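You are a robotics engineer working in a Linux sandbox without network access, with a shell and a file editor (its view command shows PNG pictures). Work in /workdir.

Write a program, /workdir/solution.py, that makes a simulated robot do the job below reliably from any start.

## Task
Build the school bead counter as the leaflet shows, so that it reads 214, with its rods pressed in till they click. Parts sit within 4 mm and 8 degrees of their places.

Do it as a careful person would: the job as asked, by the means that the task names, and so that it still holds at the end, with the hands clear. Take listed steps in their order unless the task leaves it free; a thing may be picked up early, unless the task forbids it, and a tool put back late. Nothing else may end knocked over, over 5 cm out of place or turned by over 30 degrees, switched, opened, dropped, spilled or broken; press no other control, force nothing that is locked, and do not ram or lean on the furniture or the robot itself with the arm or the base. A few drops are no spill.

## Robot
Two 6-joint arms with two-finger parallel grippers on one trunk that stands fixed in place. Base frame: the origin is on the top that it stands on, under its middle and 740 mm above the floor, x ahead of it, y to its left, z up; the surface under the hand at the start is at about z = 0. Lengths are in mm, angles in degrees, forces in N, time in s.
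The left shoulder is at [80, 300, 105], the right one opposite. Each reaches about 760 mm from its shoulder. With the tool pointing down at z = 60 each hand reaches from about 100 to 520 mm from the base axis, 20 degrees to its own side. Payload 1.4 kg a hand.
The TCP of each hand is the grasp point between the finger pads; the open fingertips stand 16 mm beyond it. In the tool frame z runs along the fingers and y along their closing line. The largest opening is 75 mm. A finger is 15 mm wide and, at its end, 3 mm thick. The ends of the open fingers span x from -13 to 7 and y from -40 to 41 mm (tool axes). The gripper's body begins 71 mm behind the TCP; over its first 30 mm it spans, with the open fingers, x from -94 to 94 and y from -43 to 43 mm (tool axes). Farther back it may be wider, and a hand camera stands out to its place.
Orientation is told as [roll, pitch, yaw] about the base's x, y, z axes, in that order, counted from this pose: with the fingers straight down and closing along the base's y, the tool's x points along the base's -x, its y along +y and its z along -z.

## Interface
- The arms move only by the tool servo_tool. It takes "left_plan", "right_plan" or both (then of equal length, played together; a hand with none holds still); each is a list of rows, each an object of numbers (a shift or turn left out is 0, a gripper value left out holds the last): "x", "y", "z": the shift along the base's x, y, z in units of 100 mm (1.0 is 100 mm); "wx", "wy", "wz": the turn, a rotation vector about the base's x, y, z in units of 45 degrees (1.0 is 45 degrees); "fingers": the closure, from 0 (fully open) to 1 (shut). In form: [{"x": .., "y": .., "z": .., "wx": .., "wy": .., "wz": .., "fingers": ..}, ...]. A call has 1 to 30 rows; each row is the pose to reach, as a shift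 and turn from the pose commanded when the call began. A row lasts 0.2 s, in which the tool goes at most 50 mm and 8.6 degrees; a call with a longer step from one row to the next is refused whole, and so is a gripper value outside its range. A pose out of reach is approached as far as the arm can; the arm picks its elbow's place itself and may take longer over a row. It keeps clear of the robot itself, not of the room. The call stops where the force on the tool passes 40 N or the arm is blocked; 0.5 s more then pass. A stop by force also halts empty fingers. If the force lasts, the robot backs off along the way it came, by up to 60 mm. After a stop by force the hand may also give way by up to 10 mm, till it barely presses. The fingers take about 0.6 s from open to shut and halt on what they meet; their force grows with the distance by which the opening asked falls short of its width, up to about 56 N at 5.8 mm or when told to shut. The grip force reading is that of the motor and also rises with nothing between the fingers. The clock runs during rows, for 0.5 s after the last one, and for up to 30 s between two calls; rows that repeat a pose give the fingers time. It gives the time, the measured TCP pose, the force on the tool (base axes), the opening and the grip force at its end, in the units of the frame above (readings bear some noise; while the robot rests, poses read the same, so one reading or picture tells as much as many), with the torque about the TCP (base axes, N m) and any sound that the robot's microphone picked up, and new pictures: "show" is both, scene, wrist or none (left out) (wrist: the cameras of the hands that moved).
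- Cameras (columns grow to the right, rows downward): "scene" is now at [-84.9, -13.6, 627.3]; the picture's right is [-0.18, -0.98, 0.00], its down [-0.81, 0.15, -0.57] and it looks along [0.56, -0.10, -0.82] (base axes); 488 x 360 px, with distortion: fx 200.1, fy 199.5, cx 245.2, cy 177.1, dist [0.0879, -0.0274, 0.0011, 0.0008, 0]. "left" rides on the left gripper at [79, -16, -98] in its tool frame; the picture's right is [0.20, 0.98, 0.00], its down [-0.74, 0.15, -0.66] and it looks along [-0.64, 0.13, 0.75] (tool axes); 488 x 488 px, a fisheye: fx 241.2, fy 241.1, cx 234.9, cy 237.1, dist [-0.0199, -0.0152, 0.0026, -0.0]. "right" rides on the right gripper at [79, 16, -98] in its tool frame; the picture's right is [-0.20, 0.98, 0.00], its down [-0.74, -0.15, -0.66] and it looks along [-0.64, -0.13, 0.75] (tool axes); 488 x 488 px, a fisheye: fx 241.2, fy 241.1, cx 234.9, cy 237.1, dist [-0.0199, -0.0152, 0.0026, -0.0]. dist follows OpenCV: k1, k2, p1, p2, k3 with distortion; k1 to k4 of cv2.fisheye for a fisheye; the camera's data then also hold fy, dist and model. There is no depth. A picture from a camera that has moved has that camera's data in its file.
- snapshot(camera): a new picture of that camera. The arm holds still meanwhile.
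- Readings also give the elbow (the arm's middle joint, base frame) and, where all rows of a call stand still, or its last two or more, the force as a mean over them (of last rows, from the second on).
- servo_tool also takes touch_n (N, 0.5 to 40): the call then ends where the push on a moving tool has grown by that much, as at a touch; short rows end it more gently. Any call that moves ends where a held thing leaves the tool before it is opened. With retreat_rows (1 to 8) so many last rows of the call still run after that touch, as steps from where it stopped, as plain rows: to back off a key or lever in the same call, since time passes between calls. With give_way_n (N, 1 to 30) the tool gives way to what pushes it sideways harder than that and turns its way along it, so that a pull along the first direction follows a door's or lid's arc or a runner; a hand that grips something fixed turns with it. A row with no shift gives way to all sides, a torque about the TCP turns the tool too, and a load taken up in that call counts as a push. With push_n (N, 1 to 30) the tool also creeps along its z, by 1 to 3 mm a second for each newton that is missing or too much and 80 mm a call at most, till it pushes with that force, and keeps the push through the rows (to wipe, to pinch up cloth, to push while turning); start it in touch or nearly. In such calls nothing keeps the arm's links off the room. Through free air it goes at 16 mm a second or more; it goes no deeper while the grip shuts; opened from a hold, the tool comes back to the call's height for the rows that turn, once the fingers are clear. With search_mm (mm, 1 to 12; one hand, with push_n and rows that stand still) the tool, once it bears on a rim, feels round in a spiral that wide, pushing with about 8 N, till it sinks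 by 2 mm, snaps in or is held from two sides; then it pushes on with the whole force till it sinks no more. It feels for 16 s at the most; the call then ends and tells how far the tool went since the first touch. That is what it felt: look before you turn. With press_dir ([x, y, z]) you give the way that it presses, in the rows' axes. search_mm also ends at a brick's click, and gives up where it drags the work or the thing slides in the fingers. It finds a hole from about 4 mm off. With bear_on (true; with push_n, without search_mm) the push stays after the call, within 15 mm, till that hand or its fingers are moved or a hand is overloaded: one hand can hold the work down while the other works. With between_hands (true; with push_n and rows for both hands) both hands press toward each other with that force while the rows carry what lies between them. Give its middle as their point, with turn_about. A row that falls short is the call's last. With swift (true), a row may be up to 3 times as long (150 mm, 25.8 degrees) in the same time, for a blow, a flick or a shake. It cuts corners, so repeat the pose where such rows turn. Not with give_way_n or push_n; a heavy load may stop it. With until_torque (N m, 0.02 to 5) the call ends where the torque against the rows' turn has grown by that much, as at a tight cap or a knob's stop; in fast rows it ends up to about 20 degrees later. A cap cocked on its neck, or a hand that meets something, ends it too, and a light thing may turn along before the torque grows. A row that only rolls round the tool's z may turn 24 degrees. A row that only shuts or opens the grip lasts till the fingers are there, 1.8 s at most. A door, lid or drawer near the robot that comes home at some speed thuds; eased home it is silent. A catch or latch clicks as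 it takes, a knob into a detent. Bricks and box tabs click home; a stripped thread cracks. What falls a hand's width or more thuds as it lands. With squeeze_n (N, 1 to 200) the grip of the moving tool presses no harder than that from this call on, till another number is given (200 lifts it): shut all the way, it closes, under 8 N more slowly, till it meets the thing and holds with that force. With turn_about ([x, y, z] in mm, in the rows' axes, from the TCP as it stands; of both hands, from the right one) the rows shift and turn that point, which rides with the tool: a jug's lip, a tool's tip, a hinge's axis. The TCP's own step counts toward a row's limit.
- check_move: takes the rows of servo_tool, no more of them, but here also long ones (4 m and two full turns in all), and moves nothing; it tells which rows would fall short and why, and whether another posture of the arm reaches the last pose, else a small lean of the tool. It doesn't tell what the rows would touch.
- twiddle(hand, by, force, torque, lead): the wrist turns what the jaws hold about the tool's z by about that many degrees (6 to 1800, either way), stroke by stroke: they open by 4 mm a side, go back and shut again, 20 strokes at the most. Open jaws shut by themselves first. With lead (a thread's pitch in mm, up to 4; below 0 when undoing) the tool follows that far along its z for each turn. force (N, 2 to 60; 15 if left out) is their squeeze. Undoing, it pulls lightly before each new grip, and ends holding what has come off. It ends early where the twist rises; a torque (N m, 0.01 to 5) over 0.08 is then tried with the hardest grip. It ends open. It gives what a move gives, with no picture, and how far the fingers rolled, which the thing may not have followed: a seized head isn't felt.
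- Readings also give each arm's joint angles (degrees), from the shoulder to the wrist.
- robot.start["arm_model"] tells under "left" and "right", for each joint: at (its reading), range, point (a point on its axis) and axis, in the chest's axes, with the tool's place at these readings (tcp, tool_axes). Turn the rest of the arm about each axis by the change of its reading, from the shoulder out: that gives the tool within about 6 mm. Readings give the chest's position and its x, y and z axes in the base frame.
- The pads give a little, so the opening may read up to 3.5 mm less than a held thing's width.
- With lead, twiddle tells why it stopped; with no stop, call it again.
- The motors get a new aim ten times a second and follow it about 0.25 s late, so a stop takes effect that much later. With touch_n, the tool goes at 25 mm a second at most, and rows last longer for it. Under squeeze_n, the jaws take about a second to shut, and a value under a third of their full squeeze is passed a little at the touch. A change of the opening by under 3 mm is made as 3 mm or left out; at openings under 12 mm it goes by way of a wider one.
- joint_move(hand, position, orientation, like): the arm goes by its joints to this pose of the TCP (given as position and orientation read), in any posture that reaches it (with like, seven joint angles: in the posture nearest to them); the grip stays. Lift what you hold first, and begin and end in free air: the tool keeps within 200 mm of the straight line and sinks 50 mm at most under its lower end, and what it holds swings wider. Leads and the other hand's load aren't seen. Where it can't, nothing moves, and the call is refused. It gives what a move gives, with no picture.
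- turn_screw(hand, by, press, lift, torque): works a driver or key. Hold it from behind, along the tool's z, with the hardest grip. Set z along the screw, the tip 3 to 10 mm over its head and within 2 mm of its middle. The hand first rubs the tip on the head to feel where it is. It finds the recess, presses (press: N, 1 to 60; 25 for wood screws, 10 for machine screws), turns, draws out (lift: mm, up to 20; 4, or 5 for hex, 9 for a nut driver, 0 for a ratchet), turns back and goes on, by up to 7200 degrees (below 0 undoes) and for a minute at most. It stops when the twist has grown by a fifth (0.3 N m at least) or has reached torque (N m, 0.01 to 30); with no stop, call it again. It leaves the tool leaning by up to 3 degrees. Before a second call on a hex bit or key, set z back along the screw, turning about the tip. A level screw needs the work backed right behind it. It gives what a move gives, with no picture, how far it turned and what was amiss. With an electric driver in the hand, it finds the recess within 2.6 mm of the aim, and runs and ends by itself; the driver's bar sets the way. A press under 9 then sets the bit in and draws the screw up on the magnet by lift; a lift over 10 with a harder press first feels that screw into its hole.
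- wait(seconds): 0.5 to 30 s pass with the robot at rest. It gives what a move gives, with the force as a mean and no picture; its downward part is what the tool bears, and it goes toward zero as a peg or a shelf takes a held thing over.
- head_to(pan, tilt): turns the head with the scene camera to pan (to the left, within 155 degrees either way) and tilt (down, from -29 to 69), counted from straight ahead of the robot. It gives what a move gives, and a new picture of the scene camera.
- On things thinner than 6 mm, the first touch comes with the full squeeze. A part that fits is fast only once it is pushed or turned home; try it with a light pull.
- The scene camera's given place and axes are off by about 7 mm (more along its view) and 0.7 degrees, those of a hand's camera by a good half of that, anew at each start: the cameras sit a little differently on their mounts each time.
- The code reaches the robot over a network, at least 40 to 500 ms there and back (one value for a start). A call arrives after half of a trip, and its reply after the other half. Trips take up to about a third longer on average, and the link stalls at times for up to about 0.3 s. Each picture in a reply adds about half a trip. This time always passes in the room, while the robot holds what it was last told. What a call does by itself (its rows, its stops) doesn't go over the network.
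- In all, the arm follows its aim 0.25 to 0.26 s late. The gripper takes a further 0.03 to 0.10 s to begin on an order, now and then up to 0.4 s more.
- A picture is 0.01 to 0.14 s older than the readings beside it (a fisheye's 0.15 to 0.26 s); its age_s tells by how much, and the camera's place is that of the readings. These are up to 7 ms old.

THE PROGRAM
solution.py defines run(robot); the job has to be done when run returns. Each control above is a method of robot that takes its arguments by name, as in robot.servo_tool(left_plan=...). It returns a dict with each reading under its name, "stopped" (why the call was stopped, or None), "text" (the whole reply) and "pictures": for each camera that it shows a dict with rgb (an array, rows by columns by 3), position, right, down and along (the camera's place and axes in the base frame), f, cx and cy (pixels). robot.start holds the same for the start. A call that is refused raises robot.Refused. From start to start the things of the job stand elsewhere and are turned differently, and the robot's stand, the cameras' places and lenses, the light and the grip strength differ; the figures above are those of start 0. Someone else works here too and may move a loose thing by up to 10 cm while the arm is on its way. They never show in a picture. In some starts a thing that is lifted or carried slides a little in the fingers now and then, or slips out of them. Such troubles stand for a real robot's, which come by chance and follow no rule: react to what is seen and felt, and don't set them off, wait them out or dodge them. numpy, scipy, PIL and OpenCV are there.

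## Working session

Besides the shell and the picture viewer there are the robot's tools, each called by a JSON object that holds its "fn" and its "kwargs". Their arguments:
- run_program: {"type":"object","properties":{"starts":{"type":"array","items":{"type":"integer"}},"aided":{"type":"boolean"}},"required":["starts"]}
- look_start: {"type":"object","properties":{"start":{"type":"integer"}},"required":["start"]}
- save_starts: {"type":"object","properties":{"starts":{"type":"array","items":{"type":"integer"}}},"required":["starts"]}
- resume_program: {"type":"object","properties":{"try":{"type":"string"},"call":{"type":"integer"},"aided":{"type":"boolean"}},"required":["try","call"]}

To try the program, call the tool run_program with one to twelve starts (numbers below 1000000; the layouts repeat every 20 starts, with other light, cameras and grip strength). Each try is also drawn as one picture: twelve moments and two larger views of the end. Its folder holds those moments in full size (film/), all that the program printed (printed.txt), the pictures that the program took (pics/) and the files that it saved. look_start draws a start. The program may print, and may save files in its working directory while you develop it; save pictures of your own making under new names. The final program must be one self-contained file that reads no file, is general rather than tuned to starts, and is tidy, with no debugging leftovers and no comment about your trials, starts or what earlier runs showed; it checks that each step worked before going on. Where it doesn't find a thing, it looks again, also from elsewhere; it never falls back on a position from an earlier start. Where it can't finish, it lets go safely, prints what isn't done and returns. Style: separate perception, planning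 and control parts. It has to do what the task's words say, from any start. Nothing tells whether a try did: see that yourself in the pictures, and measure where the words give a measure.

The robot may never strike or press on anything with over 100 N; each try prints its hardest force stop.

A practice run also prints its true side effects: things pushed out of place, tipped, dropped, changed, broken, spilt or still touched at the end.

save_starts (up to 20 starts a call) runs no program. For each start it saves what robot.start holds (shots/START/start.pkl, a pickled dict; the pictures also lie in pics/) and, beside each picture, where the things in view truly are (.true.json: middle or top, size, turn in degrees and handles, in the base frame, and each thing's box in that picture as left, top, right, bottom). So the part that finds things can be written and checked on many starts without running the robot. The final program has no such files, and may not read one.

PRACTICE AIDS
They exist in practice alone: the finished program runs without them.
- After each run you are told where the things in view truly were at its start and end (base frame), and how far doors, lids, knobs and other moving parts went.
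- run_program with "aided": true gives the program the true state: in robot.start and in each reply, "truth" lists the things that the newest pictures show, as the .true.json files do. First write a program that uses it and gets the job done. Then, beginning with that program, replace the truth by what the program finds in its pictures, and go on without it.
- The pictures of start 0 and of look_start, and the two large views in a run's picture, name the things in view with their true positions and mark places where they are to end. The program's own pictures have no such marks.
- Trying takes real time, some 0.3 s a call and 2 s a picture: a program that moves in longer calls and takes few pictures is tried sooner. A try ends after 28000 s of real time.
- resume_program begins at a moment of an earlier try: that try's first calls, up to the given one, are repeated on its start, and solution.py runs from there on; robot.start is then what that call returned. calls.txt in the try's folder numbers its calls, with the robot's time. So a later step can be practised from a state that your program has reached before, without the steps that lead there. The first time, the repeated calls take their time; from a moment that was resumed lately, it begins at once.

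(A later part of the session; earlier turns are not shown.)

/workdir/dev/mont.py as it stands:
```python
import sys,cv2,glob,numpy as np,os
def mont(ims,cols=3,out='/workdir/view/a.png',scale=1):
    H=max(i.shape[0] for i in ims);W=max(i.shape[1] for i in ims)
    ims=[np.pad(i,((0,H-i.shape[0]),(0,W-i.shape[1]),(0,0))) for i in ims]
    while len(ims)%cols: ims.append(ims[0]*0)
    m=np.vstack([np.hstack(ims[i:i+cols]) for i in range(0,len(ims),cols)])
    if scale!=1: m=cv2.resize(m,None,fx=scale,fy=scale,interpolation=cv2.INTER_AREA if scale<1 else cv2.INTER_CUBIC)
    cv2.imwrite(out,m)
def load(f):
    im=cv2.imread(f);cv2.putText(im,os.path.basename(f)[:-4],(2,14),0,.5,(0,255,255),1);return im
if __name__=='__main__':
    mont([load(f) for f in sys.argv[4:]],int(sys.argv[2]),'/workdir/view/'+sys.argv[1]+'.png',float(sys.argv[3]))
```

```bash
cd /workdir; awk -F'[][ ]' '$2>=375 && $2<=440' runs/015_start36/trace.txt | cut -c1-280; echo; awk -F'[][ ]' '$2>=350 && $2<=400' runs/015_start46/trace.txt | cut -c1-280
```

```text
[375 505s] push 0 rest [2.4 1.3 0.8] F [ 0.9  0.2 -1.2] w 32.5
[377 505s] look G*78 G*78 B90/r67/r92/r99/Y89/G70/G85 bt99 | B [258.2 -80.6  15. ] e[12.2  4.4  0. ] | G [ 309.5 -110.9  183. ] e[11.5  4.1  1. ] held [ 0.2  0.3 -1.   0.2  1.1 -0.2] sense -9.0
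[379 507s] look G*70 G*88 B89/r60/r93/r95/Y81/G80/G86 bt99 | B [258.1 -80.5  15. ] e[12.1  4.5  0. ] | G [ 307.  -111.8  173.2] e[12.   4.2  1.2] held [-0.2  0.3 -0.4  0.2  0.5 -0.2] sense -9.0
[382 511s] push 0 rest [-0.7 -0.4 -0.2] F [ 0.3 -0.2  0.2] w 32.5
[382 511s] entered [ -0.8  -1.  -15.2]
[383 512s] push 0 rest [-0.8 -0.3 -0.1] F [-0.4  0.3 -0.8] w 32.5
[387 516s] look B94/r70/r93/r99/Y96/G99/G76 bt99 | G [ 309.7 -111.4   75.5] e[13.7  4.6 -0.5] seat [ 0.2 -0.2  0.   0.   0.   0. ] sense -9.0
[387 516s] == setting the rail on
[388 516s] chosen Grip r [ 200. -368.   26.] L12 d-64 m29 63.1 [10.0] rejected 0
[388 516s] PICK rail r [ 200. -368.   26.] L12 d-64 m29 o 50
[391 524s] look rt99/H99 RL99 | RL [ 200.1 -346.2   13. ] e[14.1  0.8  0. ] sense -9.0
[393 526s] look rt99/H99 RL93 | RL [ 200.1 -346.1   13. ] e[14.1  0.9  0. ] sense -9.0
[395 528s] grasped 25.2 [24.3  0.   7.7] [-12.5  -0.  -55.9]
[396 528s] chosen Stance r [276. -94. 182.] L13 d-76 m5 9.7 None rejected 0
[397 530s] HEARD None STOP stopped in row 8 (right hand): the held thing left the tool; the commanded pose is now the measured one
[397 530s] TEXT ['stopped in row 8 (right hand): the held thing left the tool; the commanded pose is now the measured one']
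[397 530s] PRINT setting the rail on: the right arm was stopped: stopped in row 8 (right hand): the held thing left the tool; the commanded pose is now the measured one
[401 533s] overview [('B', [258.0, -81.0]), ('bt', [224.0, 151.0]), ('rt', [232.0, -346.0]), ('RL', [194.0, -382.0])]
[402 539s] lookout r [ 219. -410.  215.] L27 d-12 m8 at [ 193.7 -382.1   13. ]
[403 539s] look rt99/H99 RL74 | RL [ 190.9 -384.8   13. ] e[11.9 -7.8 -9. ] sense -9.0
[404 539s] chosen Grip r [ 199. -364.   26.] L12 d94 m24 61.2 [10.0] rejected 0
[404 539s] PICK rail r [ 199. -364.   26.] L12 d94 m24 o 50
[408 548s] look B98/Y77/G99 rt97/H99 RL!30 RL!30 RL!42 RL!26 RL61 | RL [ 257.7 -348.9   13. ] e[78.7 28.1 -9. ] sense -9.0
[408 548s] PRINT setting the rail on: the rail lies otherwise than planned
[411 553s] chosen NoneType None None [10.0] rejected 0
[411 553s] chosen NoneType None None [10.0] rejected 0
[411 553s] chosen NoneType None None [10.0] rejected 0
[411 553s] chosen NoneType None None [3.0] rejected 0
[411 553s] chosen NoneType None None [3.0] rejected 0
[411 553s] chosen NoneType None None [3.0] rejected 0
[411 553s] PRINT setting the rail on: there is no way to grip the rail
[414 562s] chosen NoneType None None [10.0] rejected 0
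[414 562s] chosen NoneType None None [10.0] rejected 0
[414 562s] chosen NoneType None None [10.0] rejected 0
[414 562s] chosen NoneType None None [3.0] rejected 0
[414 562s] chosen NoneType None None [3.0] rejected 0
[414 562s] chosen NoneType None None [3.0] rejected 0
[414 562s] PRINT setting the rail on: there is no way to grip the rail
[417 571s] chosen NoneType None None [10.0] rejected 0
[417 571s] chosen NoneType None None [10.0] rejected 0
[417 571s] chosen NoneType None None [10.0] rejected 0
[417 571s] chosen NoneType None None [3.0] rejected 0
[417 571s] chosen NoneType None None [3.0] rejected 0
[417 571s] chosen NoneType None None [3.0] rejected 0
[417 571s] PRINT setting the rail on: there is no way to grip the rail
[420 582s] chosen NoneType None None [10.0] rejected 0
[420 582s] chosen NoneType None None [10.0] rejected 0
[420 582s] chosen NoneType None None [10.0] rejected 0
[420 582s] chosen NoneType None None [3.0] rejected 0
[420 582s] chosen NoneType None None [3.0] rejected 0
[420 582s] chosen NoneType None None [3.0] rejected 0
[420 582s] PRINT setting the rail on: there is no way to grip the rail
[423 592s] chosen NoneType None None [10.0] rejected 0
[423 592s] chosen NoneType None None [10.0] rejected 0
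[423 592s] chosen NoneType None None [10.0] rejected 0
[423 592s] chosen NoneType None None [3.0] rejected 0
[423 592s] chosen NoneType None None [3.0] rejected 0
[423 592s] chosen NoneType None None [3.0] rejected 0
[423 592s] PRINT setting the rail on: there is no way to grip the rail
[426 604s] chosen NoneType None None [10.0] rejected 0
[426 604s] chosen NoneType None None [10.0] rejected 0
[426 604s] chosen NoneType None None [10.0] rejected 0
[426 604s] chosen NoneType None None [3.0] rejected 0
[426 604s] chosen NoneType None None [3.0] rejected 0
[426 604s] chosen NoneType None None [3.0] rejected 0
[426 604s] PRINT setting the rail on: there is no way to grip the rail
[426 604s] PRINT Not done: setting the rail on, and the steps after it.
[426 604s] == clearing the hands

[351 512s] push 0 rest [ 0.2 -0.6 -1.6] F [1.2 0.2 0.1] w 32.9
[351 512s] entered [ -0.7  -0.  -16.7]
[352 514s] push 0 rest [ 0.8 -0.8 -0.5] F [-0.2  0.2  0.7] w 32.9
[356 518s] look B99/r98/r93/r89/R99/R99/Y98/G99/G99 bt99 | G [217.4 -69.9  75.4] e[-0.6  2.1 -0.6] seat [-0.8 -0.2 -0.1  0.  -0.   0. ] sense 8.0
[356 518s] == setting the rail on
[357 518s] chosen Grip r [ 185. -388.   26.] L20 d-67 m28 73.9 [10.0] rejected 0
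[357 518s] PICK rail r [ 185. -388.   26.] L20 d-67 m28 o 50
[361 528s] look rt99/H99 RL99 | RL [ 188.7 -368.    13. ] e[0.7 1.  0. ] sense 8.0
[363 530s] look rt98/H99 RL90 | RL [ 189.  -367.9   13. ] e[1.  1.1 0. ] sense 8.0
[365 533s] grasped 25.2 [23.7  0.   5.8] [-19.5   0.  -53.9]
[366 533s] chosen Stance r [ 226. -109.  183.] L20 d53 m9 21.0 None rejected 0
[367 534s] HEARD None STOP stopped in row 5 (right hand): the held thing left the tool; the commanded pose is now the measured one
[367 534s] TEXT ['stopped in row 5 (right hand): the held thing left the tool; the commanded pose is now the measured one']
[367 534s] PRINT setting the rail on: the right arm was stopped: stopped in row 5 (right hand): the held thing left the tool; the commanded pose is now the measured one
[371 538s] overview [('B', [230.0, -127.0]), ('bt', [214.0, 97.0]), ('rt', [220.0, -374.0]), ('RL', [184.0, -371.0])]
[373 546s] lookout r [ 183. -370.  215.] L27 d15 m5 at [ 184.3 -371.    13. ]
[374 546s] look B99/r97/R99/R99 rt94/H99 RL99 | RL [ 188.  -371.4   13. ] e[1.  1.6 0. ] sense 8.0
[375 546s] chosen Grip r [ 192. -351.   26.] L20 d99 m12 71.9 [10.0] rejected 0
[375 546s] PICK rail r [ 192. -351.   26.] L20 d99 m12 o 50
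[379 557s] look B93/r99/r89/R82/R99/Y92/G99 rt99/H99 RL99 | RL [ 187.5 -370.8   13. ] e[0.5 2.2 0. ] sense 8.0
[382 560s] look B97/r99/R77/R99/Y86 rt99/H99 RL99 | RL [ 187.2 -370.7   13. ] e[0.2 2.3 0. ] sense 8.0
[384 564s] grasped 25.2 [24.2 -0.   4.6] [-20.   -0.  -53.7]
[385 564s] chosen Stance r [ 225. -109.  182.] L20 d53 m10 21.5 None rejected 0
[389 573s] look RL*97 B97/Y68 bt99 | B [ 229.7 -128.3   15. ] e[-1.3  1.7  0. ] | RL [ 228.9 -130.2  194.1] e[-0.1  0.8  0.1] held [-0.8 -0.2  0.  -0.3 -0.1 -0.2] sense 8.0
[391 574s] look RL*98 B97/Y80 bt99 | B [ 229.7 -128.2   15. ] e[-1.3  1.8  0. ] | RL [ 230.2 -128.6  187.7] e[-0.8  1.4 -0.3] held [-1.  -0.2 -0.  -0.3  0.1 -0.2] sense 8.0
[394 577s] look RL*99 B99/Y89 bt99 | B [ 229.6 -128.2   15. ] e[-1.4  1.8  0. ] | RL [ 229.3 -129.4  174.7] e[-0.7  1.6  0.7] held [-1.  -0.1 -0.1 -0.4  0.1 -0.1] sense 8.0
[398 582s] push 0 rest [1.5 0.5 2.7] F [-0.5  0.8  1.2] w 25.2
[398 582s] entered [ 0.2 -1.6 -9.3]
[399 583s] push 6.0 rest [ 1.1 -0.   0.3] F [-0.2  0.7  4.6] w 25.2
```

```bash
cd /workdir; grep -l "left the tool" runs/*/trace.txt; for f in $(grep -l "left the tool" runs/*/trace.txt); do echo $f; grep -B6 "HEARD.*left the tool" $f | grep -E "PICK|HEARD|grasped" | cut -c1-150; done; grep -h "slipped out" runs/*/trace.txt | head -20; ls runs/*/trace.txt | wc -l; ls runs/015_start36 | grep -v '^o'; python3 dev/mont.py a 2 0.75 runs/015_start36/o403.jpg runs/015_start36/o408.jpg
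```

```text
runs/015_start36/trace.txt
runs/015_start46/trace.txt
runs/015_start36/trace.txt
[388 516s] PICK rail r [ 200. -368.   26.] L12 d-64 m29 o 50
[395 528s] grasped 25.2 [24.3  0.   7.7] [-12.5  -0.  -55.9]
[397 530s] HEARD None STOP stopped in row 8 (right hand): the held thing left the tool; the commanded pose is now the measured one
runs/015_start46/trace.txt
[357 518s] PICK rail r [ 185. -388.   26.] L20 d-67 m28 o 50
[365 533s] grasped 25.2 [23.7  0.   5.8] [-19.5   0.  -53.9]
[367 534s] HEARD None STOP stopped in row 5 (right hand): the held thing left the tool; the commanded pose is now the measured one
52
calls.txt
events.pkl
film
film.png
log.pkl
pics
printed.txt
solution.py
trace.txt
```

View /workdir/view/a.png

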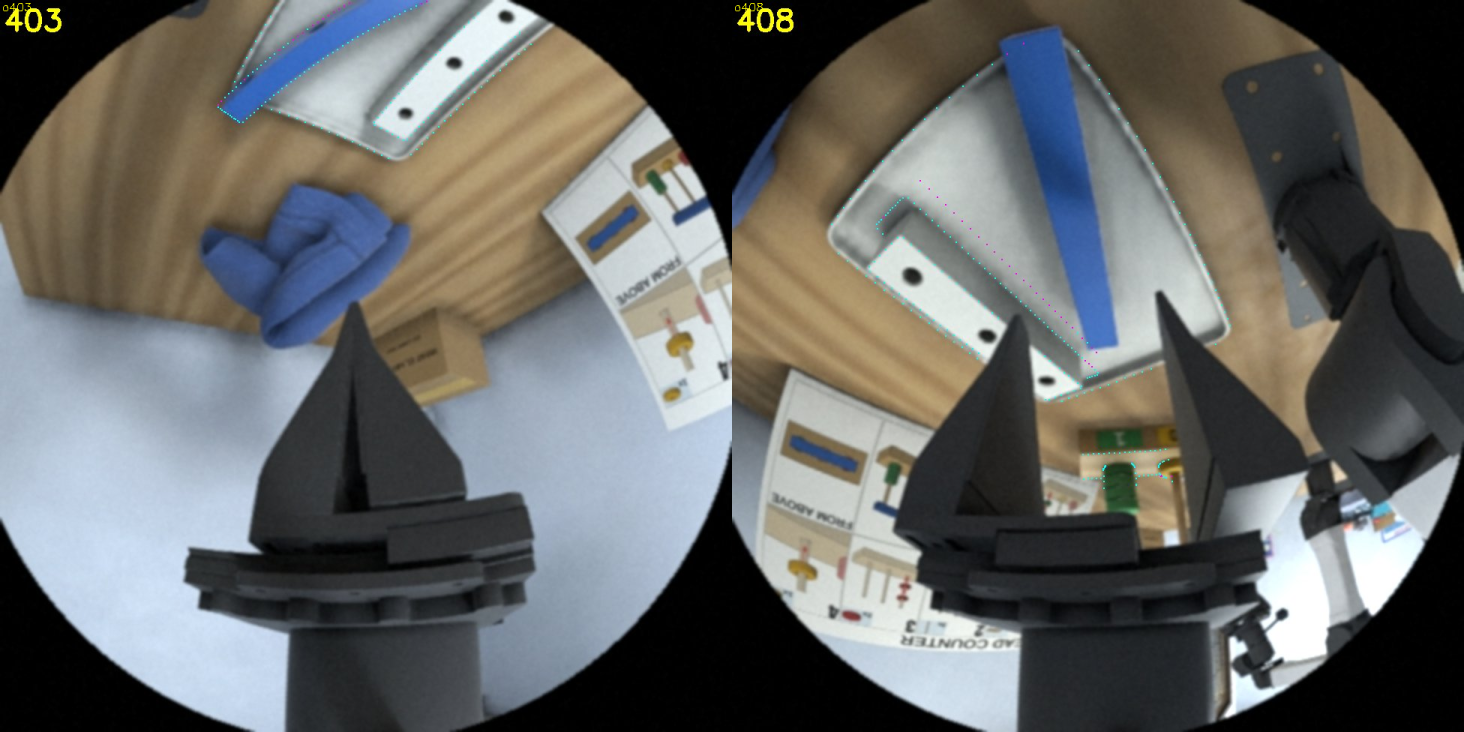

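```bash
cd /workdir; cat src/30_vision.py
```

```text
# ======================================================================================
# Perception
# ======================================================================================

def ramp(values, low, high):
    return np.clip((values - low) / (high - low), 0, 1).astype(np.float32)


def picture_pose(picture):
    left, _, right = np.linalg.svd(np.array([picture["right"], picture["down"], picture["along"]], float).T)
    return frame(picture["position"], left @ right)


class Camera(Body):
    """A camera with the error of its mount, and the colour that the table's wood has in it."""

    def __init__(self, *args):
        super().__init__(*args)
        self.wood = np.array([122.0, 105.0, 79.0])

    def learn_wood(self, rgb):
        pixels = cv2.resize(rgb, None, fx=0.25, fy=0.25, interpolation=cv2.INTER_AREA).reshape(-1, 3) + 1.0
        warm, yellow = np.log(pixels[:, 0] / pixels[:, 1]), np.log(pixels[:, 1] / pixels[:, 2])
        wooden = (warm > 0.05) & (warm < 0.45) & (yellow > 0.15) & (yellow < 0.6) & (pixels[:, 1] > 40)
        if wooden.mean() > 0.08:
            ratios = np.exp([np.median(warm[wooden]), 0.0, -np.median(yellow[wooden])])
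            self.wood = np.median(pixels[wooden, 1]) * ratios


class View:
    """One picture: its lens, its colours relative to the wood, and where the gripper hides it."""

    def __init__(self, picture, camera, fingers=None):
        self.camera, self.fingers = camera, fingers
        self.focal = np.array([picture["f"], picture.get("fy", picture["f"])], float)
        self.centre = np.array([picture["cx"], picture["cy"]], float)
        self.distortion = np.array(picture.get("dist", np.zeros(5)), float)
        self.fisheye = picture.get("model") == "fisheye"
        rgb = np.ascontiguousarray(picture["rgb"])
        camera.learn_wood(rgb)
        self.image = cv2.GaussianBlur((rgb / camera.wood).astype(np.float32), (0, 0), 0.6)
        self.maps = self._colour_maps()
        self.lens = np.ones(rgb.shape[:2], np.float32)
        if self.fisheye:
            rows, columns = np.indices(rgb.shape[:2])
            self.lens = (np.hypot(columns - self.centre[0], rows - self.centre[1]) < 245).astype(np.float32)
        self.open = self.lens * (1 - self._gripper_mask())

    def _colour_maps(self):
        red, green, blue = np.moveaxis(np.log(cv2.GaussianBlur(self.image, (0, 0), 0.5) + 0.04), 2, 0)
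        a, b, light = red - green, green - blue, self.image.mean(2)
        lit = ramp(self.image.max(2), 0.15, 0.3)
        return {
            "red": ramp(a, 0.15, 0.4) * ramp(b - 0.3 * a, 0.1, -0.05) * lit,
            "yellow": ramp(b, 0.2, 0.45) * ramp(np.abs(a), 0.35, 0.2) * lit,
            "green": ramp(a, -0.25, -0.5) * ramp(b, -0.27, -0.12) * lit,
            "blue": ramp(a + b, -0.65, -1.0) * ramp(b, -0.38, -0.55) * lit,
            "white": ramp(np.hypot(a + 0.19, b + 0.3), 0.24, 0.14) * ramp(light, 0.6, 0.9),
            "wood": ramp(np.hypot(a, 0.7 * b), 0.22, 0.14) * lit,
            "cloth": ramp(np.hypot(a + 0.19, b + 0.3), 0.25, 0.35) * ramp(a, -0.15, -0.25) * lit,
            "dark": ramp(light, 1.1, 0.2),
            "light": light,
        }

    def _gripper_mask(self):
        mask = np.zeros(self.lens.shape, np.uint8)
        if self.fingers is not None:
            for cloud in self.fingers.hulls():
                dense = np.vstack([(cloud[:, None] * share + cloud * (1 - share)).reshape(-1, 3) for share in (0.25, 0.5)])
                pixels = self.project(apply(self.fingers.pose(), dense))
                cv2.fillConvexPoly(mask, cv2.convexHull(np.round(pixels).astype(np.int32)), 1)
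        return cv2.dilate(mask, cv2.getStructuringElement(cv2.MORPH_ELLIPSE, (5, 5)))

    def eye(self):
        return self.camera.position()

    def project(self, points):
        x, y, z = np.moveaxis(apply(inverse(self.camera.pose()), points), -1, 0)
        k = self.distortion
        if self.fisheye:
            radius = np.hypot(x, y) + 1e-9
            angle = np.minimum(np.arctan2(radius, z), 1.5)
            scale = angle * np.polyval([k[3], k[2], k[1], k[0], 1], angle ** 2) / radius
            return np.stack([x * scale, y * scale], -1) * self.focal + self.centre
        x, y = x / np.maximum(z, 1), y / np.maximum(z, 1)
        square = x * x + y * y
        scale = np.polyval([k[4], k[1], k[0], 1], np.minimum(square, 3.0))
        return np.stack([x * scale + 2 * k[2] * x * y + k[3] * (square + 2 * x * x),
                         y * scale + k[2] * (square + 2 * y * y) + 2 * k[3] * x * y], -1) * self.focal + self.centre

    def slopes(self, points):
        """How the pixels of points (n x 3) change with the points: n x 2 x 3."""
        pixels = self.project(points[:, None] + np.vstack([np.zeros(3), 0.1 * np.eye(3)]))
        return np.swapaxes(pixels[:, 1:] - pixels[:, :1], 1, 2) / 0.1

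    @staticmethod
    def sample(image, pixels, mode=cv2.INTER_LINEAR):
        pixels = np.atleast_2d(pixels).astype(np.float32)
        grid = pixels.reshape(len(pixels), -1, 2)
        return cv2.remap(image, grid[..., 0], grid[..., 1], mode).reshape(pixels.shape[:-1] + image.shape[2:])

    def shows(self, points, solids, margin=1.5):
        """Which points are in the picture and hidden neither by the gripper nor by one of the solids."""
        shown, eye = self.sample(self.open, self.project(points)) > 0.99, self.eye()
        for solid in solids:
            shown &= ~solid.hides(eye, points, margin)
        return shown


class Plan:
    """A view redrawn from above, as if everything lay at one height."""

    def __init__(self, view, low, high, z, step):
        self.view, self.step = view, step
        xs, ys = (np.arange(a, b, step) for a, b in zip(low[:2], high[:2]))
        self.points = np.stack(np.broadcast_arrays(xs[:, None], ys[None, :], float(z)), -1)
        self._pixels = view.project(self.points)
        self.open = view.sample(view.open, self._pixels)

    def of(self, name):
        return self.view.sample(self.view.maps[name], self._pixels)

    def image(self):
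        return self.view.sample(self.view.image, self._pixels)

    def ring_mean(self, values, inner, outer):
        """The mean of the visible values between two radii round each point; unseen ones count a little, as 0."""
        reach = np.arange(-np.ceil(outer / self.step), np.ceil(outer / self.step) + 1) * self.step
        radii = np.hypot(reach[:, None], reach)
        kernel = ((radii >= inner) & (radii <= outer)).astype(np.float32)
        seen = cv2.filter2D(0.25 + 0.75 * self.open, -1, kernel, borderType=cv2.BORDER_REPLICATE)
        return cv2.filter2D(values * self.open, -1, kernel, borderType=cv2.BORDER_REPLICATE) / seen

    def peaks(self, score, least, apart):
        """The points at which the score peaks, best first."""
        score, found = score.copy(), []
        while score.max() > least and len(found) < 80:
            point = self.points[np.unravel_index(score.argmax(), score.shape)]
            found.append(point)
            score[np.linalg.norm(self.points - point, axis=-1) < apart] = -1
        return found


WORK_LOW, WORK_HIGH = np.array([40.0, -600.0]), np.array([450.0, 450.0])
LEAST_SAMPLES = 14


def find_beads(view, colour, low=WORK_LOW, high=WORK_HIGH, hidden=()):
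    """The places of the beads of one colour that lie on the table or in a tray."""
    plan = Plan(view, low, high, 9.0, 1.5)
    member = plan.of(colour)
    for solid in hidden:
        member = member * ~solid.hides(view.eye(), plan.points, 2.0)
    score = plan.ring_mean(member, 7.5, 15.5) - 1.2 * plan.ring_mean(member, 21, 27)
    return plan.peaks(score - 0.25 * plan.ring_mean(member, 0, 3), 0.3, 29)


def find_holes(view, around):
    """The places of dark holes in wood near a point at the height of the base's top."""
    plan = Plan(view, around - 130, around + 130, 2 * Base.half[2] - 1.4, 1.0)
    light = plan.of("light")
    score = 1 - plan.ring_mean(light, 0, 4) / (plan.ring_mean(light, 8, 12) + 1e-3)
    return plan.peaks(score * (plan.ring_mean(plan.of("wood"), 9, 16) > 0.8) * plan.open, 0.3, 20)


def find_rectangles(view, half, z, colour, low=WORK_LOW, high=WORK_HIGH, step=2.5):
    """Rectangles at height z with sharp sides and this colour, as (score, position, heading), best first."""
    middle = np.append((low[:2] + high[:2]) / 2, z)
    radius = np.linalg.norm(high[:2] - low[:2]) / 2 + np.hypot(*half[:2])
    plan = Plan(view, middle - radius, middle + radius, z, step)
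    member = plan.of(colour)
    if colour == "wood":
        light = cv2.GaussianBlur(plan.of("light"), (0, 0), 1.0)
        member = member * ramp(light / (cv2.GaussianBlur(light, (0, 0), 70 / step) + 1e-3), 0.95, 1.3)
    layers = np.dstack([np.log(plan.image() + 0.1), member])
    seen = cv2.erode(plan.open, np.ones((3, 3)))
    size, pivot = len(seen), (radius / step, radius / step)
    long, wide = (int(round(h / step)) for h in half[:2])
    found = []
    for heading in np.arange(0, 180, 3.0):
        warp = cv2.getRotationMatrix2D(pivot, heading, 1.0)
        warp = cv2.invertAffineTransform(warp)
        turned, visible = cv2.warpAffine(layers, warp, (size, size)), cv2.warpAffine(seen, warp, (size, size))
        sides = []
        for axis, offset, box in ((0, long, (2 * wide - 1, 1)), (1, wide, (1, 2 * long - 1))):
            change = (np.roll(turned[..., :3], 1, axis) - np.roll(turned[..., :3], -1, axis)) * visible[..., None]
            sharp = cv2.blur(np.minimum(np.abs(cv2.blur(change, tuple(min(n, 5) for n in box))).max(2), 0.25), box) / 0.25
            sides += [np.roll(sharp, sign * offset, axis) for sign in (1, -1)]
        inner, outer = (2 * wide - 1, 2 * long - 1), (2 * wide + 9, 2 * long + 9)
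        inside, around = (cv2.boxFilter(turned[..., 3] * visible, -1, box, normalize=False) for box in (inner, outer))
        contrast = inside / np.prod(inner) - (around - inside) / (np.prod(outer) - np.prod(inner))
        score = 0.5 * contrast + 0.35 * np.mean(sides, 0) + 0.15 * np.min(sides, 0)
        for _ in range(3):
            row, column = np.unravel_index(score.argmax(), score.shape)
            position = middle + rotation(EZ * heading) @ [row * step - radius, column * step - radius, 0]
            if np.all(position[:2] > low[:2]) and np.all(position[:2] < high[:2]):
                found.append((score[row, column], position, heading))
            score[max(0, row - long):row + long, max(0, column - wide):column + wide] = -1
    distinct = []
    for candidate in sorted(found, key=lambda c: -c[0]):
        if all(np.linalg.norm(candidate[1] - other[1]) > half[1] for other in distinct):
            distinct.append(candidate)
    return distinct


def pixel_jacobian(view, body, points):
    """How the pixels of points that ride with a body change with the belief: n x 2 x size."""
    slopes = view.slopes(points)
    return np.concatenate([slopes, np.cross(points[:, None], slopes)], 2) @ (body.twists() - view.camera.twists())


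def match_marks(view, marks, spots):
    """Brings a roughly known camera into line with known points.

    marks are (kind, body, point in the body's frame) and spots are (kind, pixel); the largest set of
    pairs that fits the belief is used. Returns the number of pairs.
    """
    belief = view.camera.belief

    def predict():
        points = [apply(body.pose(), point)[None] for _, body, point in marks]
        jacobian = np.concatenate([pixel_jacobian(view, mark[1], point) for mark, point in zip(marks, points)])
        return view.project(np.vstack(points)), jacobian

    pixels, jacobian = predict()
    flat = jacobian.reshape(-1, len(belief.mean))
    spread = flat @ belief.cov @ flat.T + 2.0 ** 2 * np.eye(len(flat))
    pairs = [(i, j) for i, mark in enumerate(marks) for j, spot in enumerate(spots) if mark[0] == spot[0]]

    def surprise(chosen):
        rows = np.ravel([(2 * i, 2 * i + 1) for i, _ in chosen])
        miss = np.ravel([spots[j][1] - pixels[i] for i, j in chosen])
        return miss @ np.linalg.solve(spread[np.ix_(rows, rows)], miss)

    pairs = [pair for pair in pairs if surprise([pair]) < 25]
    best, best_score = [], 0.0
    for seed in itertools.combinations(pairs, 2):
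        chosen = list(seed)
        if seed[0][0] == seed[1][0] or seed[0][1] == seed[1][1] or surprise(chosen) > 30:
            continue
        while True:
            free = [(surprise(chosen + [(i, j)]), (i, j)) for i, j in pairs if all(i != a and j != b for a, b in chosen)]
            if not free or min(free)[0] > surprise(chosen) + 12:
                break
            chosen.append(min(free)[1])
        if 15 * len(chosen) - surprise(chosen) > best_score:
            best, best_score = chosen, 15 * len(chosen) - surprise(chosen)
    if len(best) >= 3:
        prior, rows = belief.save(), [i for i, _ in best]
        for _ in range(4):
            pixels, jacobian = predict()
            miss = (np.array([spots[j][1] for _, j in best]) - pixels[rows]).ravel()
            belief.correct(prior, jacobian[rows].reshape(len(miss), -1), miss, 1 / (2.5 ** 2 + miss ** 2))
    return len(best)


class Outline:
    """The visible outline of a part in a view, with the picture's edges across each of its samples."""
    STEP = 0.5

    def __init__(self, view, part, solids, alike=()):
        """solids may hide the part; against those in alike, which have its colour, it has no edge."""
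        self.view, self.part = view, part
        pose, eye = part.pose(), view.eye()
        samples = part.outline(apply(inverse(pose), eye))
        if not part.in_gripper:
            points = apply(pose, samples[:, 0])
            shown = view.shows(points, solids)
            for solid in alike:
                shown &= ~solid.hides(eye, eye + 3 * (points - eye), 1.0)
            samples = samples[shown]
        self.local, self.outward = samples[:, 0], samples[:, 2]
        if len(self.local):
            slopes = view.slopes(self.points())
            along = unit(np.einsum("nij,nj->ni", slopes, samples[:, 1] @ pose[:3, :3].T))
            outward = np.einsum("nij,nj->ni", slopes, self.outward @ pose[:3, :3].T)
            self.along, self.normals = along, unit(outward - along * np.sum(outward * along, 1, keepdims=True))
            self.scale = np.sum(outward * self.normals, 1)
            self.start = view.project(self.points())
            self.open = view.lens if part.in_gripper else view.open

    def points(self):
        return apply(self.part.pose(), self.local + self.part.belief.mean[self.part.swell] * self.outward)

    def offsets(self):
        """How far each sample has moved outward since the outline was taken."""
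        return np.sum((self.view.project(self.points()) - self.start) * self.normals, 1)

    def jacobian(self):
        jacobian = np.einsum("ni,nij->nj", self.normals, pixel_jacobian(self.view, self.part, self.points()))
        jacobian[:, self.part.swell[0]] = self.scale
        return jacobian

    def support(self, on_edge):
        """The share of samples that lie on edges; a whole side of a box without any counts against it."""
        shares = [np.mean(on_edge)]
        if not self.part.is_round:
            sides = [self.outward @ out > 0.6 for out in (EX, -EX, EY, -EY)]
            shares += [0.3 + 1.5 * np.mean(on_edge[side]) for side in sides if side.sum() >= 8]
        return min(shares)

    def scan(self, reach):
        """Offsets along the normals, and at each how strong an edge is there and how well it suits the part."""
        offsets = np.arange(-reach - 2.5, reach + 2.6, self.STEP)
        pixels = self.start[:, None] + offsets[:, None] * self.normals[:, None]
        colours = np.mean([self.view.sample(self.view.image, pixels + side * self.along[:, None], cv2.INTER_CUBIC)
                           for side in (-1.3, 0.0, 1.3)], 0)
        strength = np.linalg.norm(colours[:, 6:-4] - colours[:, 4:-6], axis=2)
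        merit = np.sqrt(ramp(strength / (colours[:, 5:-5].mean(2) + 0.3), 0.012, 0.16))
        if self.part.colour:
            member = self.view.sample(self.view.maps[self.part.colour], pixels)
            merit *= np.maximum(ramp(member[:, :-10] - member[:, 10:], 0.05, 0.35), self.part.stray_merit)
        merit *= self.view.sample(self.open, pixels[:, 5:-5]) > 0.99
        return offsets[5:-5], strength, merit

    def edges(self, reach):
        """The sub-pixel offset and the merit of every edge along each normal (merit 0 where there is none)."""
        offsets, strength, merit = self.scan(reach)
        before, here, after = strength[:, :-2], strength[:, 1:-1], strength[:, 2:]
        fraction = 0.5 * (before - after) / np.minimum(before - 2 * here + after, -1e-9)
        strongest = ndimage.maximum_filter1d(strength, 9, axis=1)[:, 1:-1]
        peak = (here >= before) & (here > after) & (here > 0.6 * strongest)
        return offsets[1:-1] + self.STEP * np.clip(fraction, -0.5, 0.5), merit[:, 1:-1] * peak

    def match(self, places, merit, width):
        """For each sample the way to its likeliest edge, the weight of that way, and whether it lies on the edge."""
        miss, rows = places - self.offsets()[:, None], np.arange(len(places))
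        best = np.argmax(merit * np.exp(-0.5 * (miss / (1.5 * width)) ** 2), 1)
        miss, merit = miss[rows, best], merit[rows, best]
        weight = merit / (1 + (miss / width) ** 2) ** 2 / self.part.edge_sigma ** 2
        return miss, weight, (np.abs(miss) < np.maximum(1.0, 0.6 * self.scale)) & (merit > 0.25)


def likeliest_offsets(outlines, modes):
    """Searches the uncertain ways of outlines (modes: samples x ways, in pixels a sigma) for the best lie on edges."""
    reach, step = float(np.clip(np.ceil(3 * np.linalg.norm(modes, axis=1).max()), 3, 45)), Outline.STEP
    merit = np.vstack([outline.edges(reach)[1] for outline in outlines])
    generator, rows = np.random.default_rng(0), np.arange(len(modes))
    tries = generator.normal(size=(1500, modes.shape[1])) * 1.2
    tries[0] = 0
    for width in (max(1.0, reach / 12), max(0.9, reach / 24), 0.8, 0.7):
        soft = np.minimum(ndimage.gaussian_filter1d(merit, width / step, axis=1) * (width / step * 2.5), 1)
        index = np.clip(np.round((tries @ modes.T + reach) / step).astype(int) - 1, 0, merit.shape[1] - 1)
        elite = tries[np.argsort(0.6 * np.sum(tries ** 2, 1) - soft[rows, index].sum(1))[:25]]
        jitter = np.minimum(0.6, width / np.sqrt(np.mean(modes ** 2, 0)))
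        tries = np.vstack([elite, np.repeat(elite, 30, 0) + generator.normal(size=(750, modes.shape[1])) * jitter])
    return modes @ elite[0]


def fit_parts(view, parts, screens=lambda part: ((), ())):
    """Fits the outlines of a part and of what it carries to a view, and updates the belief.

    screens gives the solids that may hide a part, and those against which it has no edge. Returns
    the support of each part that shows enough of itself; that of the first one stands for all
    together, and the belief changes only where it is high enough.
    """
    def trace():
        return [outline for outline in (Outline(view, part, *screens(part)) for part in parts) if len(outline.local) > 3]

    lead, belief, outlines = parts[0], parts[0].belief, trace()
    if sum(len(outline.local) for outline in outlines) < LEAST_SAMPLES:
        return {}
    before = belief.save()
    for outline in outlines:
        belief.fade(outline.part.swell, 0.7, outline.part.SWELL_SIGMA)
    prior, jacobian = belief.save(), np.vstack([outline.jacobian() for outline in outlines])
    values, vectors = np.linalg.eigh(jacobian @ belief.cov @ jacobian.T)
    if values[-1] > len(values) * 0.5 ** 2:
        modes = (vectors * np.sqrt(np.maximum(values, 1e-9)))[:, -5 - min(len(outlines), 4):]
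        belief.correct(prior, jacobian, likeliest_offsets(outlines, modes), np.full(len(modes), 0.5))
    for width in (2.0, 1.2, 0.8):
        outlines = trace()
        if not outlines:
            belief.restore(before)
            return {}
        edges = [outline.edges(5.0) for outline in outlines]
        for _ in range(3):
            matches = [outline.match(*found, width) for outline, found in zip(outlines, edges)]
            miss, weight, on_edge = zip(*matches)
            belief.correct(prior, np.vstack([outline.jacobian() for outline in outlines]), np.hstack(miss), np.hstack(weight))
    supports = {outline.part: outline.support(hits) for outline, hits in zip(outlines, on_edge) if len(hits) >= LEAST_SAMPLES - 3}
    supports[lead] = min(supports.get(lead, 1.0), np.mean(np.hstack(on_edge)) + 0.05 * (len(outlines) > 1))
    if supports[lead] < lead.least_support:
        belief.restore(before)
    return supports


def pin(view, part, points):
    """Ties a roughly placed part to the pixels at which these points of it now show."""
    points = apply(part.pose(), points)
    jacobian = pixel_jacobian(view, part, points).reshape(2 * len(points), -1)
    blur = np.maximum(1.0, 2.0 * np.linalg.norm(view.slopes(points), axis=2).ravel())
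    part.belief.correct(part.belief.save(), jacobian, np.zeros(len(jacobian)), 1 / blur ** 2)


def read_labels(view, base, solids):
    """Evidence that the base's x runs from the red label to the green one (above 0) or the other way.

    The labels are on one long side, with the red one on the left of whoever faces them.
    """
    side = np.sign(apply(inverse(base.pose()), view.eye())[1])
    patch = np.array([[x, side * base.half[1], z] for x in np.linspace(-17, 17, 11) for z in (-6.0, -2.0, 2.0, 6.0)])
    redness = []
    for x in (-base.PITCH, base.PITCH):
        points = apply(base.pose(), patch + x * EX)
        across = view.slopes(points[:1])[0] @ base.pose()[:3, ::2]
        height = 2 * base.half[2] * abs(np.linalg.det(across)) / np.linalg.norm(across[:, 0])
        points = points[view.shows(points, solids)]
        if len(points) < len(patch) / 2 or height < 6:
            return 0.0
        colours = np.log(view.sample(view.image, view.project(points)) + 0.03)
        redness.append(np.median(colours[:, 0] - colours[:, 1]))
    contrast = redness[0] - redness[1]
    if abs(contrast) > 0.5 and np.sign(contrast) == -side:
        return -3.0 * side
    return side * (2.0 if height > 9 else 1.0) if abs(contrast) < 0.15 else 0.0


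def find_cloth(view, z, least):
    """Discs, as (middle on the table, radius of at least least), that cover the cloth if it lies at height z."""
    plan = Plan(view, WORK_LOW - [0, 200], WORK_HIGH + [50, 150], z, 5.0)
    disc = cv2.getStructuringElement(cv2.MORPH_ELLIPSE, (2 * int(least / plan.step) + 3,) * 2)
    cloth = cv2.morphologyEx((plan.of("cloth") > 0.5).astype(np.uint8), cv2.MORPH_OPEN, disc)
    depth = cv2.distanceTransform(cloth, cv2.DIST_L2, 3) * plan.step
    return [(point * [1, 1, 0], depth[np.all(plan.points == point, -1)][0]) for point in plan.peaks(depth, least, 1.6 * least)]
```

```bash
cd /workdir; cat src/10_geometry.py
```

```text
"""Builds the school bead counter so that it reads 214.

The program has four parts:
  models      the arms' kinematics and errors, and the shapes of the parts;
  perception  finds the parts and fits their outlines, which also calibrates arms and cameras;
  planning    chooses grips and ways that are within reach and clear of other things;
  control     moves the hands and runs the leaflet's steps, checking each one.
Lengths are in mm, angles in degrees, forces in N; poses are 4 x 4 matrices.
"""
import contextlib
import functools
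import itertools

import cv2
import numpy as np
from scipy import ndimage

# ======================================================================================
# Geometry
# ======================================================================================

EX, EY, EZ = np.eye(3)
TOOL_DOWN = np.diag([-1.0, 1.0, -1.0])
WIDEST = 75.0


def unit(v):
    return v / (np.linalg.norm(v, axis=-1, keepdims=True) + 1e-12)


def wrap(angle):
    return (angle + 180.0) % 360.0 - 180.0


def rotation(turn):
    """The rotation matrix of a rotation vector in degrees."""
    return cv2.Rodrigues(np.radians(np.asarray(turn, float)))[0]


def turn_of(matrix):
    """The rotation vector, in degrees, of a rotation matrix."""
    skew = np.array([matrix[2, 1] - matrix[1, 2], matrix[0, 2] - matrix[2, 0], matrix[1, 0] - matrix[0, 1]])
    return unit(skew) * np.degrees(np.arctan2(np.linalg.norm(skew), np.trace(matrix[:3, :3]) - 1))


def turn_between(a, b):
    """The shortest rotation vector that takes direction a to direction b."""
    axis = np.cross(a, b)
    return unit(axis) * np.degrees(np.arctan2(np.linalg.norm(axis), np.dot(a, b)))


def frame(position=(0, 0, 0), axes=np.eye(3)):
    pose = np.eye(4)
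    pose[:3, :3], pose[:3, 3] = axes, position
    return pose


def flat_frame(position, heading=0.0):
    return frame(position, rotation(EZ * heading))


def inverse(pose):
    return frame(-pose[:3, :3].T @ pose[:3, 3], pose[:3, :3].T)


def apply(pose, points):
    return np.asarray(points, float) @ pose[:3, :3].T + pose[:3, 3]


def shifted(pose, shift):
    return frame(pose[:3, 3] + shift, pose[:3, :3])


def between(a, b, share):
    """The pose a share of the straight way from pose a to pose b."""
    turn = turn_of(b[:3, :3] @ a[:3, :3].T)
    return frame(a[:3, 3] + share * (b[:3, 3] - a[:3, 3]), rotation(share * turn) @ a[:3, :3])


def gap_between(a, b):
    """The distance and the angle from pose a to pose b."""
    return np.linalg.norm(b[:3, 3] - a[:3, 3]), np.linalg.norm(turn_of(b[:3, :3] @ a[:3, :3].T))


def bearing(v):
    return np.degrees(np.arctan2(v[1], v[0]))


def direction(heading):
    return rotation(EZ * heading) @ EX


def attitude(heading, lean):
    """Tool axes with a level closing line and the fingers leaning from straight down toward heading."""
    return rotation(EZ * heading) @ rotation(-EY * lean) @ TOOL_DOWN


def ring(radius, z, count):
    angles = np.linspace(0, 2 * np.pi, count, endpoint=False)
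    return np.c_[radius * np.cos(angles), radius * np.sin(angles), np.full(count, float(z))]


def motions(twists, point):
    """How a point moves with each of the twists: 3 x n."""
    return twists[:3] + np.cross(twists[3:].T, point).T


def shift_twists(axes):
    """The twists (6 x n, about the base frame's origin) of 1 mm along each of the axes (n x 3)."""
    return np.vstack([axes.T, np.zeros_like(axes.T)])


def turn_twists(axes, points):
    """The twists of one degree about each of the axes through the points."""
    return np.radians(np.vstack([np.cross(points, axes).T, axes.T]))


# ======================================================================================
# Models: what is believed about arms, cameras and parts
# ======================================================================================

class Belief:
    """One Gaussian over all errors of arms and cameras and all poses of parts."""

    def __init__(self):
        self.mean = np.zeros(0)
        self.cov = np.zeros((0, 0))

    def add(self, sigma):
        block = np.arange(len(sigma)) + len(self.mean)
        self.mean = np.pad(self.mean, (0, len(sigma)))
        self.cov = np.pad(self.cov, (0, len(sigma)))
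        self.loosen(block, sigma)
        return block

    def fade(self, block, keep, sigma):
        """Keeps only a share of what is known about a block and makes up the rest with sigma."""
        self.mean[block] *= keep
        self.cov[block, :] *= keep
        self.cov[:, block] *= keep
        self.loosen(block, np.sqrt(1 - keep ** 2) * np.asarray(sigma))

    def loosen(self, block, sigma, ways=None):
        """Adds doubt of sigma along each entry of a block, or else along each column of ways."""
        modes = (np.eye(len(block)) if ways is None else ways) * sigma
        self.cov[np.ix_(block, block)] += modes @ modes.T

    def freeze(self, block):
        """Takes the present values of a block as exact."""
        self.correct(self.save(), np.eye(len(self.mean))[block], np.zeros(len(block)), np.full(len(block), 1e6))

    def save(self):
        return self.mean.copy(), self.cov.copy()

    def restore(self, saved):
        self.mean, self.cov = saved[0].copy(), saved[1].copy()

    def correct(self, prior, jacobian, miss, weight):
        """One iteration of a Kalman update of the saved prior; miss is measured less predicted."""
        mean, cov = prior
        used = np.flatnonzero(np.abs(jacobian).sum(0))
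        jacobian = jacobian[:, used]
        information = jacobian.T @ (jacobian * weight[:, None])
        pull = jacobian.T @ (weight * (miss + jacobian @ (self.mean - mean)[used]))
        gain = cov[:, used] @ np.linalg.inv(np.eye(len(used)) + information @ cov[np.ix_(used, used)])
        self.mean = mean + gain @ pull
        cov = cov - gain @ information @ cov[used, :]
        self.cov = (cov + cov.T) / 2


class Kinematics:
    """Closed-form kinematics of one arm: a turning foot, three pitch joints, a side joint and a roll."""
    SHOULDER = np.array([20.0, 0.0, 105.0])
    UPPER_ARM = np.array([0.0, 0.0, 264.0])
    FOREARM = np.array([-60.0, 0.0, 245.0])
    WRIST = np.array([0.0, 0.0, 74.0])
    HAND = np.array([-44.0, 0.0, -165.5])
    LOW = np.array([-145.0, -88.0, 28.0, -88.0, -88.0, -118.0])
    HIGH = np.array([145.0, 118.0, 175.0, 88.0, 88.0, 118.0])

    def __init__(self, foot):
        self.foot = np.array([foot[0], foot[1], 0.0])

    def chain(self, joints):
        """The tool's pose, and a point on and the direction of each joint's axis."""
        yaw = rotation(EZ * joints[0])
        upper, fore, wrist = (yaw @ rotation(EY * pitch) for pitch in np.cumsum(joints[1:4]))
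        shoulder = self.foot + yaw @ self.SHOULDER
        elbow = shoulder + upper @ self.UPPER_ARM
        knuckle = elbow + fore @ self.FOREARM
        centre = knuckle + wrist @ self.WRIST
        side = wrist @ TOOL_DOWN @ rotation(EX * joints[4])
        roll = side @ rotation(EZ * joints[5])
        points = np.array([self.foot, shoulder, elbow, knuckle, centre, centre])
        axes = np.array([EZ, yaw[:, 1], yaw[:, 1], yaw[:, 1], side[:, 0], side[:, 2]])
        return frame(centre + roll @ self.HAND, roll @ TOOL_DOWN), points, axes

    def joints(self, pose):
        """Joint angles for a pose; beyond the arm's reach the elbow comes out straight."""
        roll = pose[:3, :3] @ TOOL_DOWN
        centre = pose[:3, 3] - roll @ self.HAND - self.foot
        yaw = bearing(centre)
        local = rotation(-EZ * yaw) @ roll
        pitch = np.degrees(np.arctan2(local[0, 2], local[2, 2]))
        span = rotation(-EZ * yaw) @ centre + rotation(EY * pitch) @ self.WRIST - self.SHOULDER
        upper, fore, reach = (np.linalg.norm(v) for v in (self.UPPER_ARM, self.FOREARM, span))
        bend = np.arccos(np.clip((reach ** 2 - upper ** 2 - fore ** 2) / (2 * upper * fore), -1, 1))
        lead = np.arctan2(fore * np.sin(bend), upper + fore * np.cos(bend))
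        shoulder = np.degrees(np.arctan2(span[0], span[2]) - lead)
        elbow = np.degrees(bend - np.arctan2(self.FOREARM[0], self.FOREARM[2]))
        return np.array([yaw, shoulder, elbow, wrap(pitch + 180 - shoulder - elbow),
                         np.degrees(np.arcsin(np.clip(-local[1, 2], -1, 1))), bearing(local[1, 1::-1])])

    def margin(self, joints):
        """Degrees left to the nearest joint limit."""
        return min((joints - self.LOW).min(), (self.HIGH - joints).min())


class Arm:
    """Where a hand truly is, given its readings: joint offsets, sag, play and a constant shift."""
    OFFSET_SIGMA = np.array([0.8, 1.2, 1.2, 3.0, 3.0, 2.5])
    SLACK_SIGMA = np.array([0.07, 0.07, 0.1, 0.15, 0.15, 0.15])
    SAG = np.array([0.1, 0.1, 0.3])
    SAG_SIGMA = np.array([0.08, 0.12, 0.3])
    LINK_WEIGHTS = np.array([14.0, 10.0, 13.0])
    PLAY = 0.13

    def __init__(self, belief, side, foot, reading):
        self.belief, self.side = belief, side
        self.kinematics = Kinematics(foot)
        self.foot = self.kinematics.foot
        self.offset = belief.add(self.OFFSET_SIGMA)
        self.slack = belief.add(self.SLACK_SIGMA)
        self.sag = belief.add(self.SAG_SIGMA)
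        self.play = belief.add([0.08])
        self.shift = belief.add([12.0, 12.0, 8.0])
        self.reading = reading
        self.opening = WIDEST
        self.load = None
        self.swing = 0.0
        self._joints = self.kinematics.joints(reading)

    def moved_to(self, reading):
        """Takes a new reading; what was known of the passing errors fades with the way gone."""
        joints = self.kinematics.joints(reading)
        travel = joints - self._joints
        self.swing = np.clip(self.swing + travel[0] / self.PLAY, -1, 1)
        self.belief.fade(self.slack, np.exp(-np.abs(travel).max() / 25), self.SLACK_SIGMA)
        self.reading, self._joints = reading, joints

    def _loads(self, joints):
        """Gravity's torque (N m) on the three pitch joints."""
        tool, points, axes = self.kinematics.chain(joints)
        out = np.cross(axes[1], EZ)
        reach = np.append(points[1:4] @ out, tool[:3, 3] @ out) / 1000
        middles = (reach[:-1] + reach[1:]) / 2
        return np.array([self.LINK_WEIGHTS[i:] @ (middles[i:] - reach[i]) for i in range(3)])

    def _joint_errors(self, joints):
        mean = self.belief.mean
        errors = mean[self.offset] + mean[self.slack]
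        errors[0] -= (self.PLAY + mean[self.play][0]) * self.swing
        errors[1:4] += (self.SAG + mean[self.sag]) * self._loads(joints)
        return errors

    def pose(self):
        joints = self._joints + self._joint_errors(self._joints)
        return shifted(self.kinematics.chain(joints)[0], self.belief.mean[self.shift])

    def twists(self):
        """How the true pose changes with each entry of the belief."""
        _, points, axes = self.kinematics.chain(self._joints + self._joint_errors(self._joints))
        turns = turn_twists(axes, points + self.belief.mean[self.shift])
        twists = np.zeros((6, len(self.belief.mean)))
        twists[:, self.offset] = twists[:, self.slack] = turns
        twists[:, self.sag] = turns[:, 1:4] * self._loads(self._joints)
        twists[:, self.play] = -turns[:, :1] * self.swing
        twists[:, self.shift] = shift_twists(np.eye(3))
        return twists

    def joints_for(self, pose):
        """The joint readings at which the hand truly has this pose."""
        joints = self.kinematics.joints(shifted(pose, -self.belief.mean[self.shift]))
        return joints - self._joint_errors(joints)

    def reading_for(self, pose):
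        return self.kinematics.chain(self.joints_for(pose))[0]

    def margin(self, pose):
        """Degrees left to the nearest joint limit at this true pose."""
        joints = self.kinematics.joints(shifted(pose, -self.belief.mean[self.shift]))
        return self.kinematics.margin(joints - self.belief.mean[self.offset])


class Body:
    """A rigid thing whose pose, in its parent's frame or else the base frame, is part of the belief."""

    def __init__(self, belief, pose=np.eye(4), sigma=np.zeros(6), parent=None):
        self.belief = belief
        self.block = belief.add(np.zeros(6))
        self.origin, self.parent, self.pivot = pose, parent, np.zeros(3)
        self.loosen(sigma)

    def place(self, pose, sigma, parent=None, pivot=(0, 0, 0)):
        """Starts anew from this pose in the parent's frame."""
        self.origin, self.parent, self.pivot = pose, parent, np.asarray(pivot, float)
        self.belief.fade(self.block, 0.0, np.zeros(6))
        self.loosen(sigma)

    def loosen(self, sigma):
        """Adds doubt: three shifts along the body's axes, and three turns about them through its pivot."""
        axes = self.local_pose()[:3, :3].T
        turns = np.vstack([np.radians(np.cross(self.pivot @ axes, axes)).T, axes.T])
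        self.belief.loosen(self.block, np.asarray(sigma, float), np.hstack([shift_twists(axes), turns]))

    def local_pose(self):
        change = self.belief.mean[self.block]
        return frame(self.origin[:3, 3] + change[:3], rotation(change[3:]) @ self.origin[:3, :3])

    def pose(self):
        return self.local_pose() if self.parent is None else self.parent.pose() @ self.local_pose()

    def position(self):
        return self.pose()[:3, 3]

    def twists(self):
        if self.parent is None:
            axes, twists = np.eye(3), np.zeros((6, len(self.belief.mean)))
        else:
            axes, twists = self.parent.pose()[:3, :3].T, self.parent.twists()
        twists[:, self.block] = np.hstack([shift_twists(axes), turn_twists(axes, self.position())])
        return twists
```

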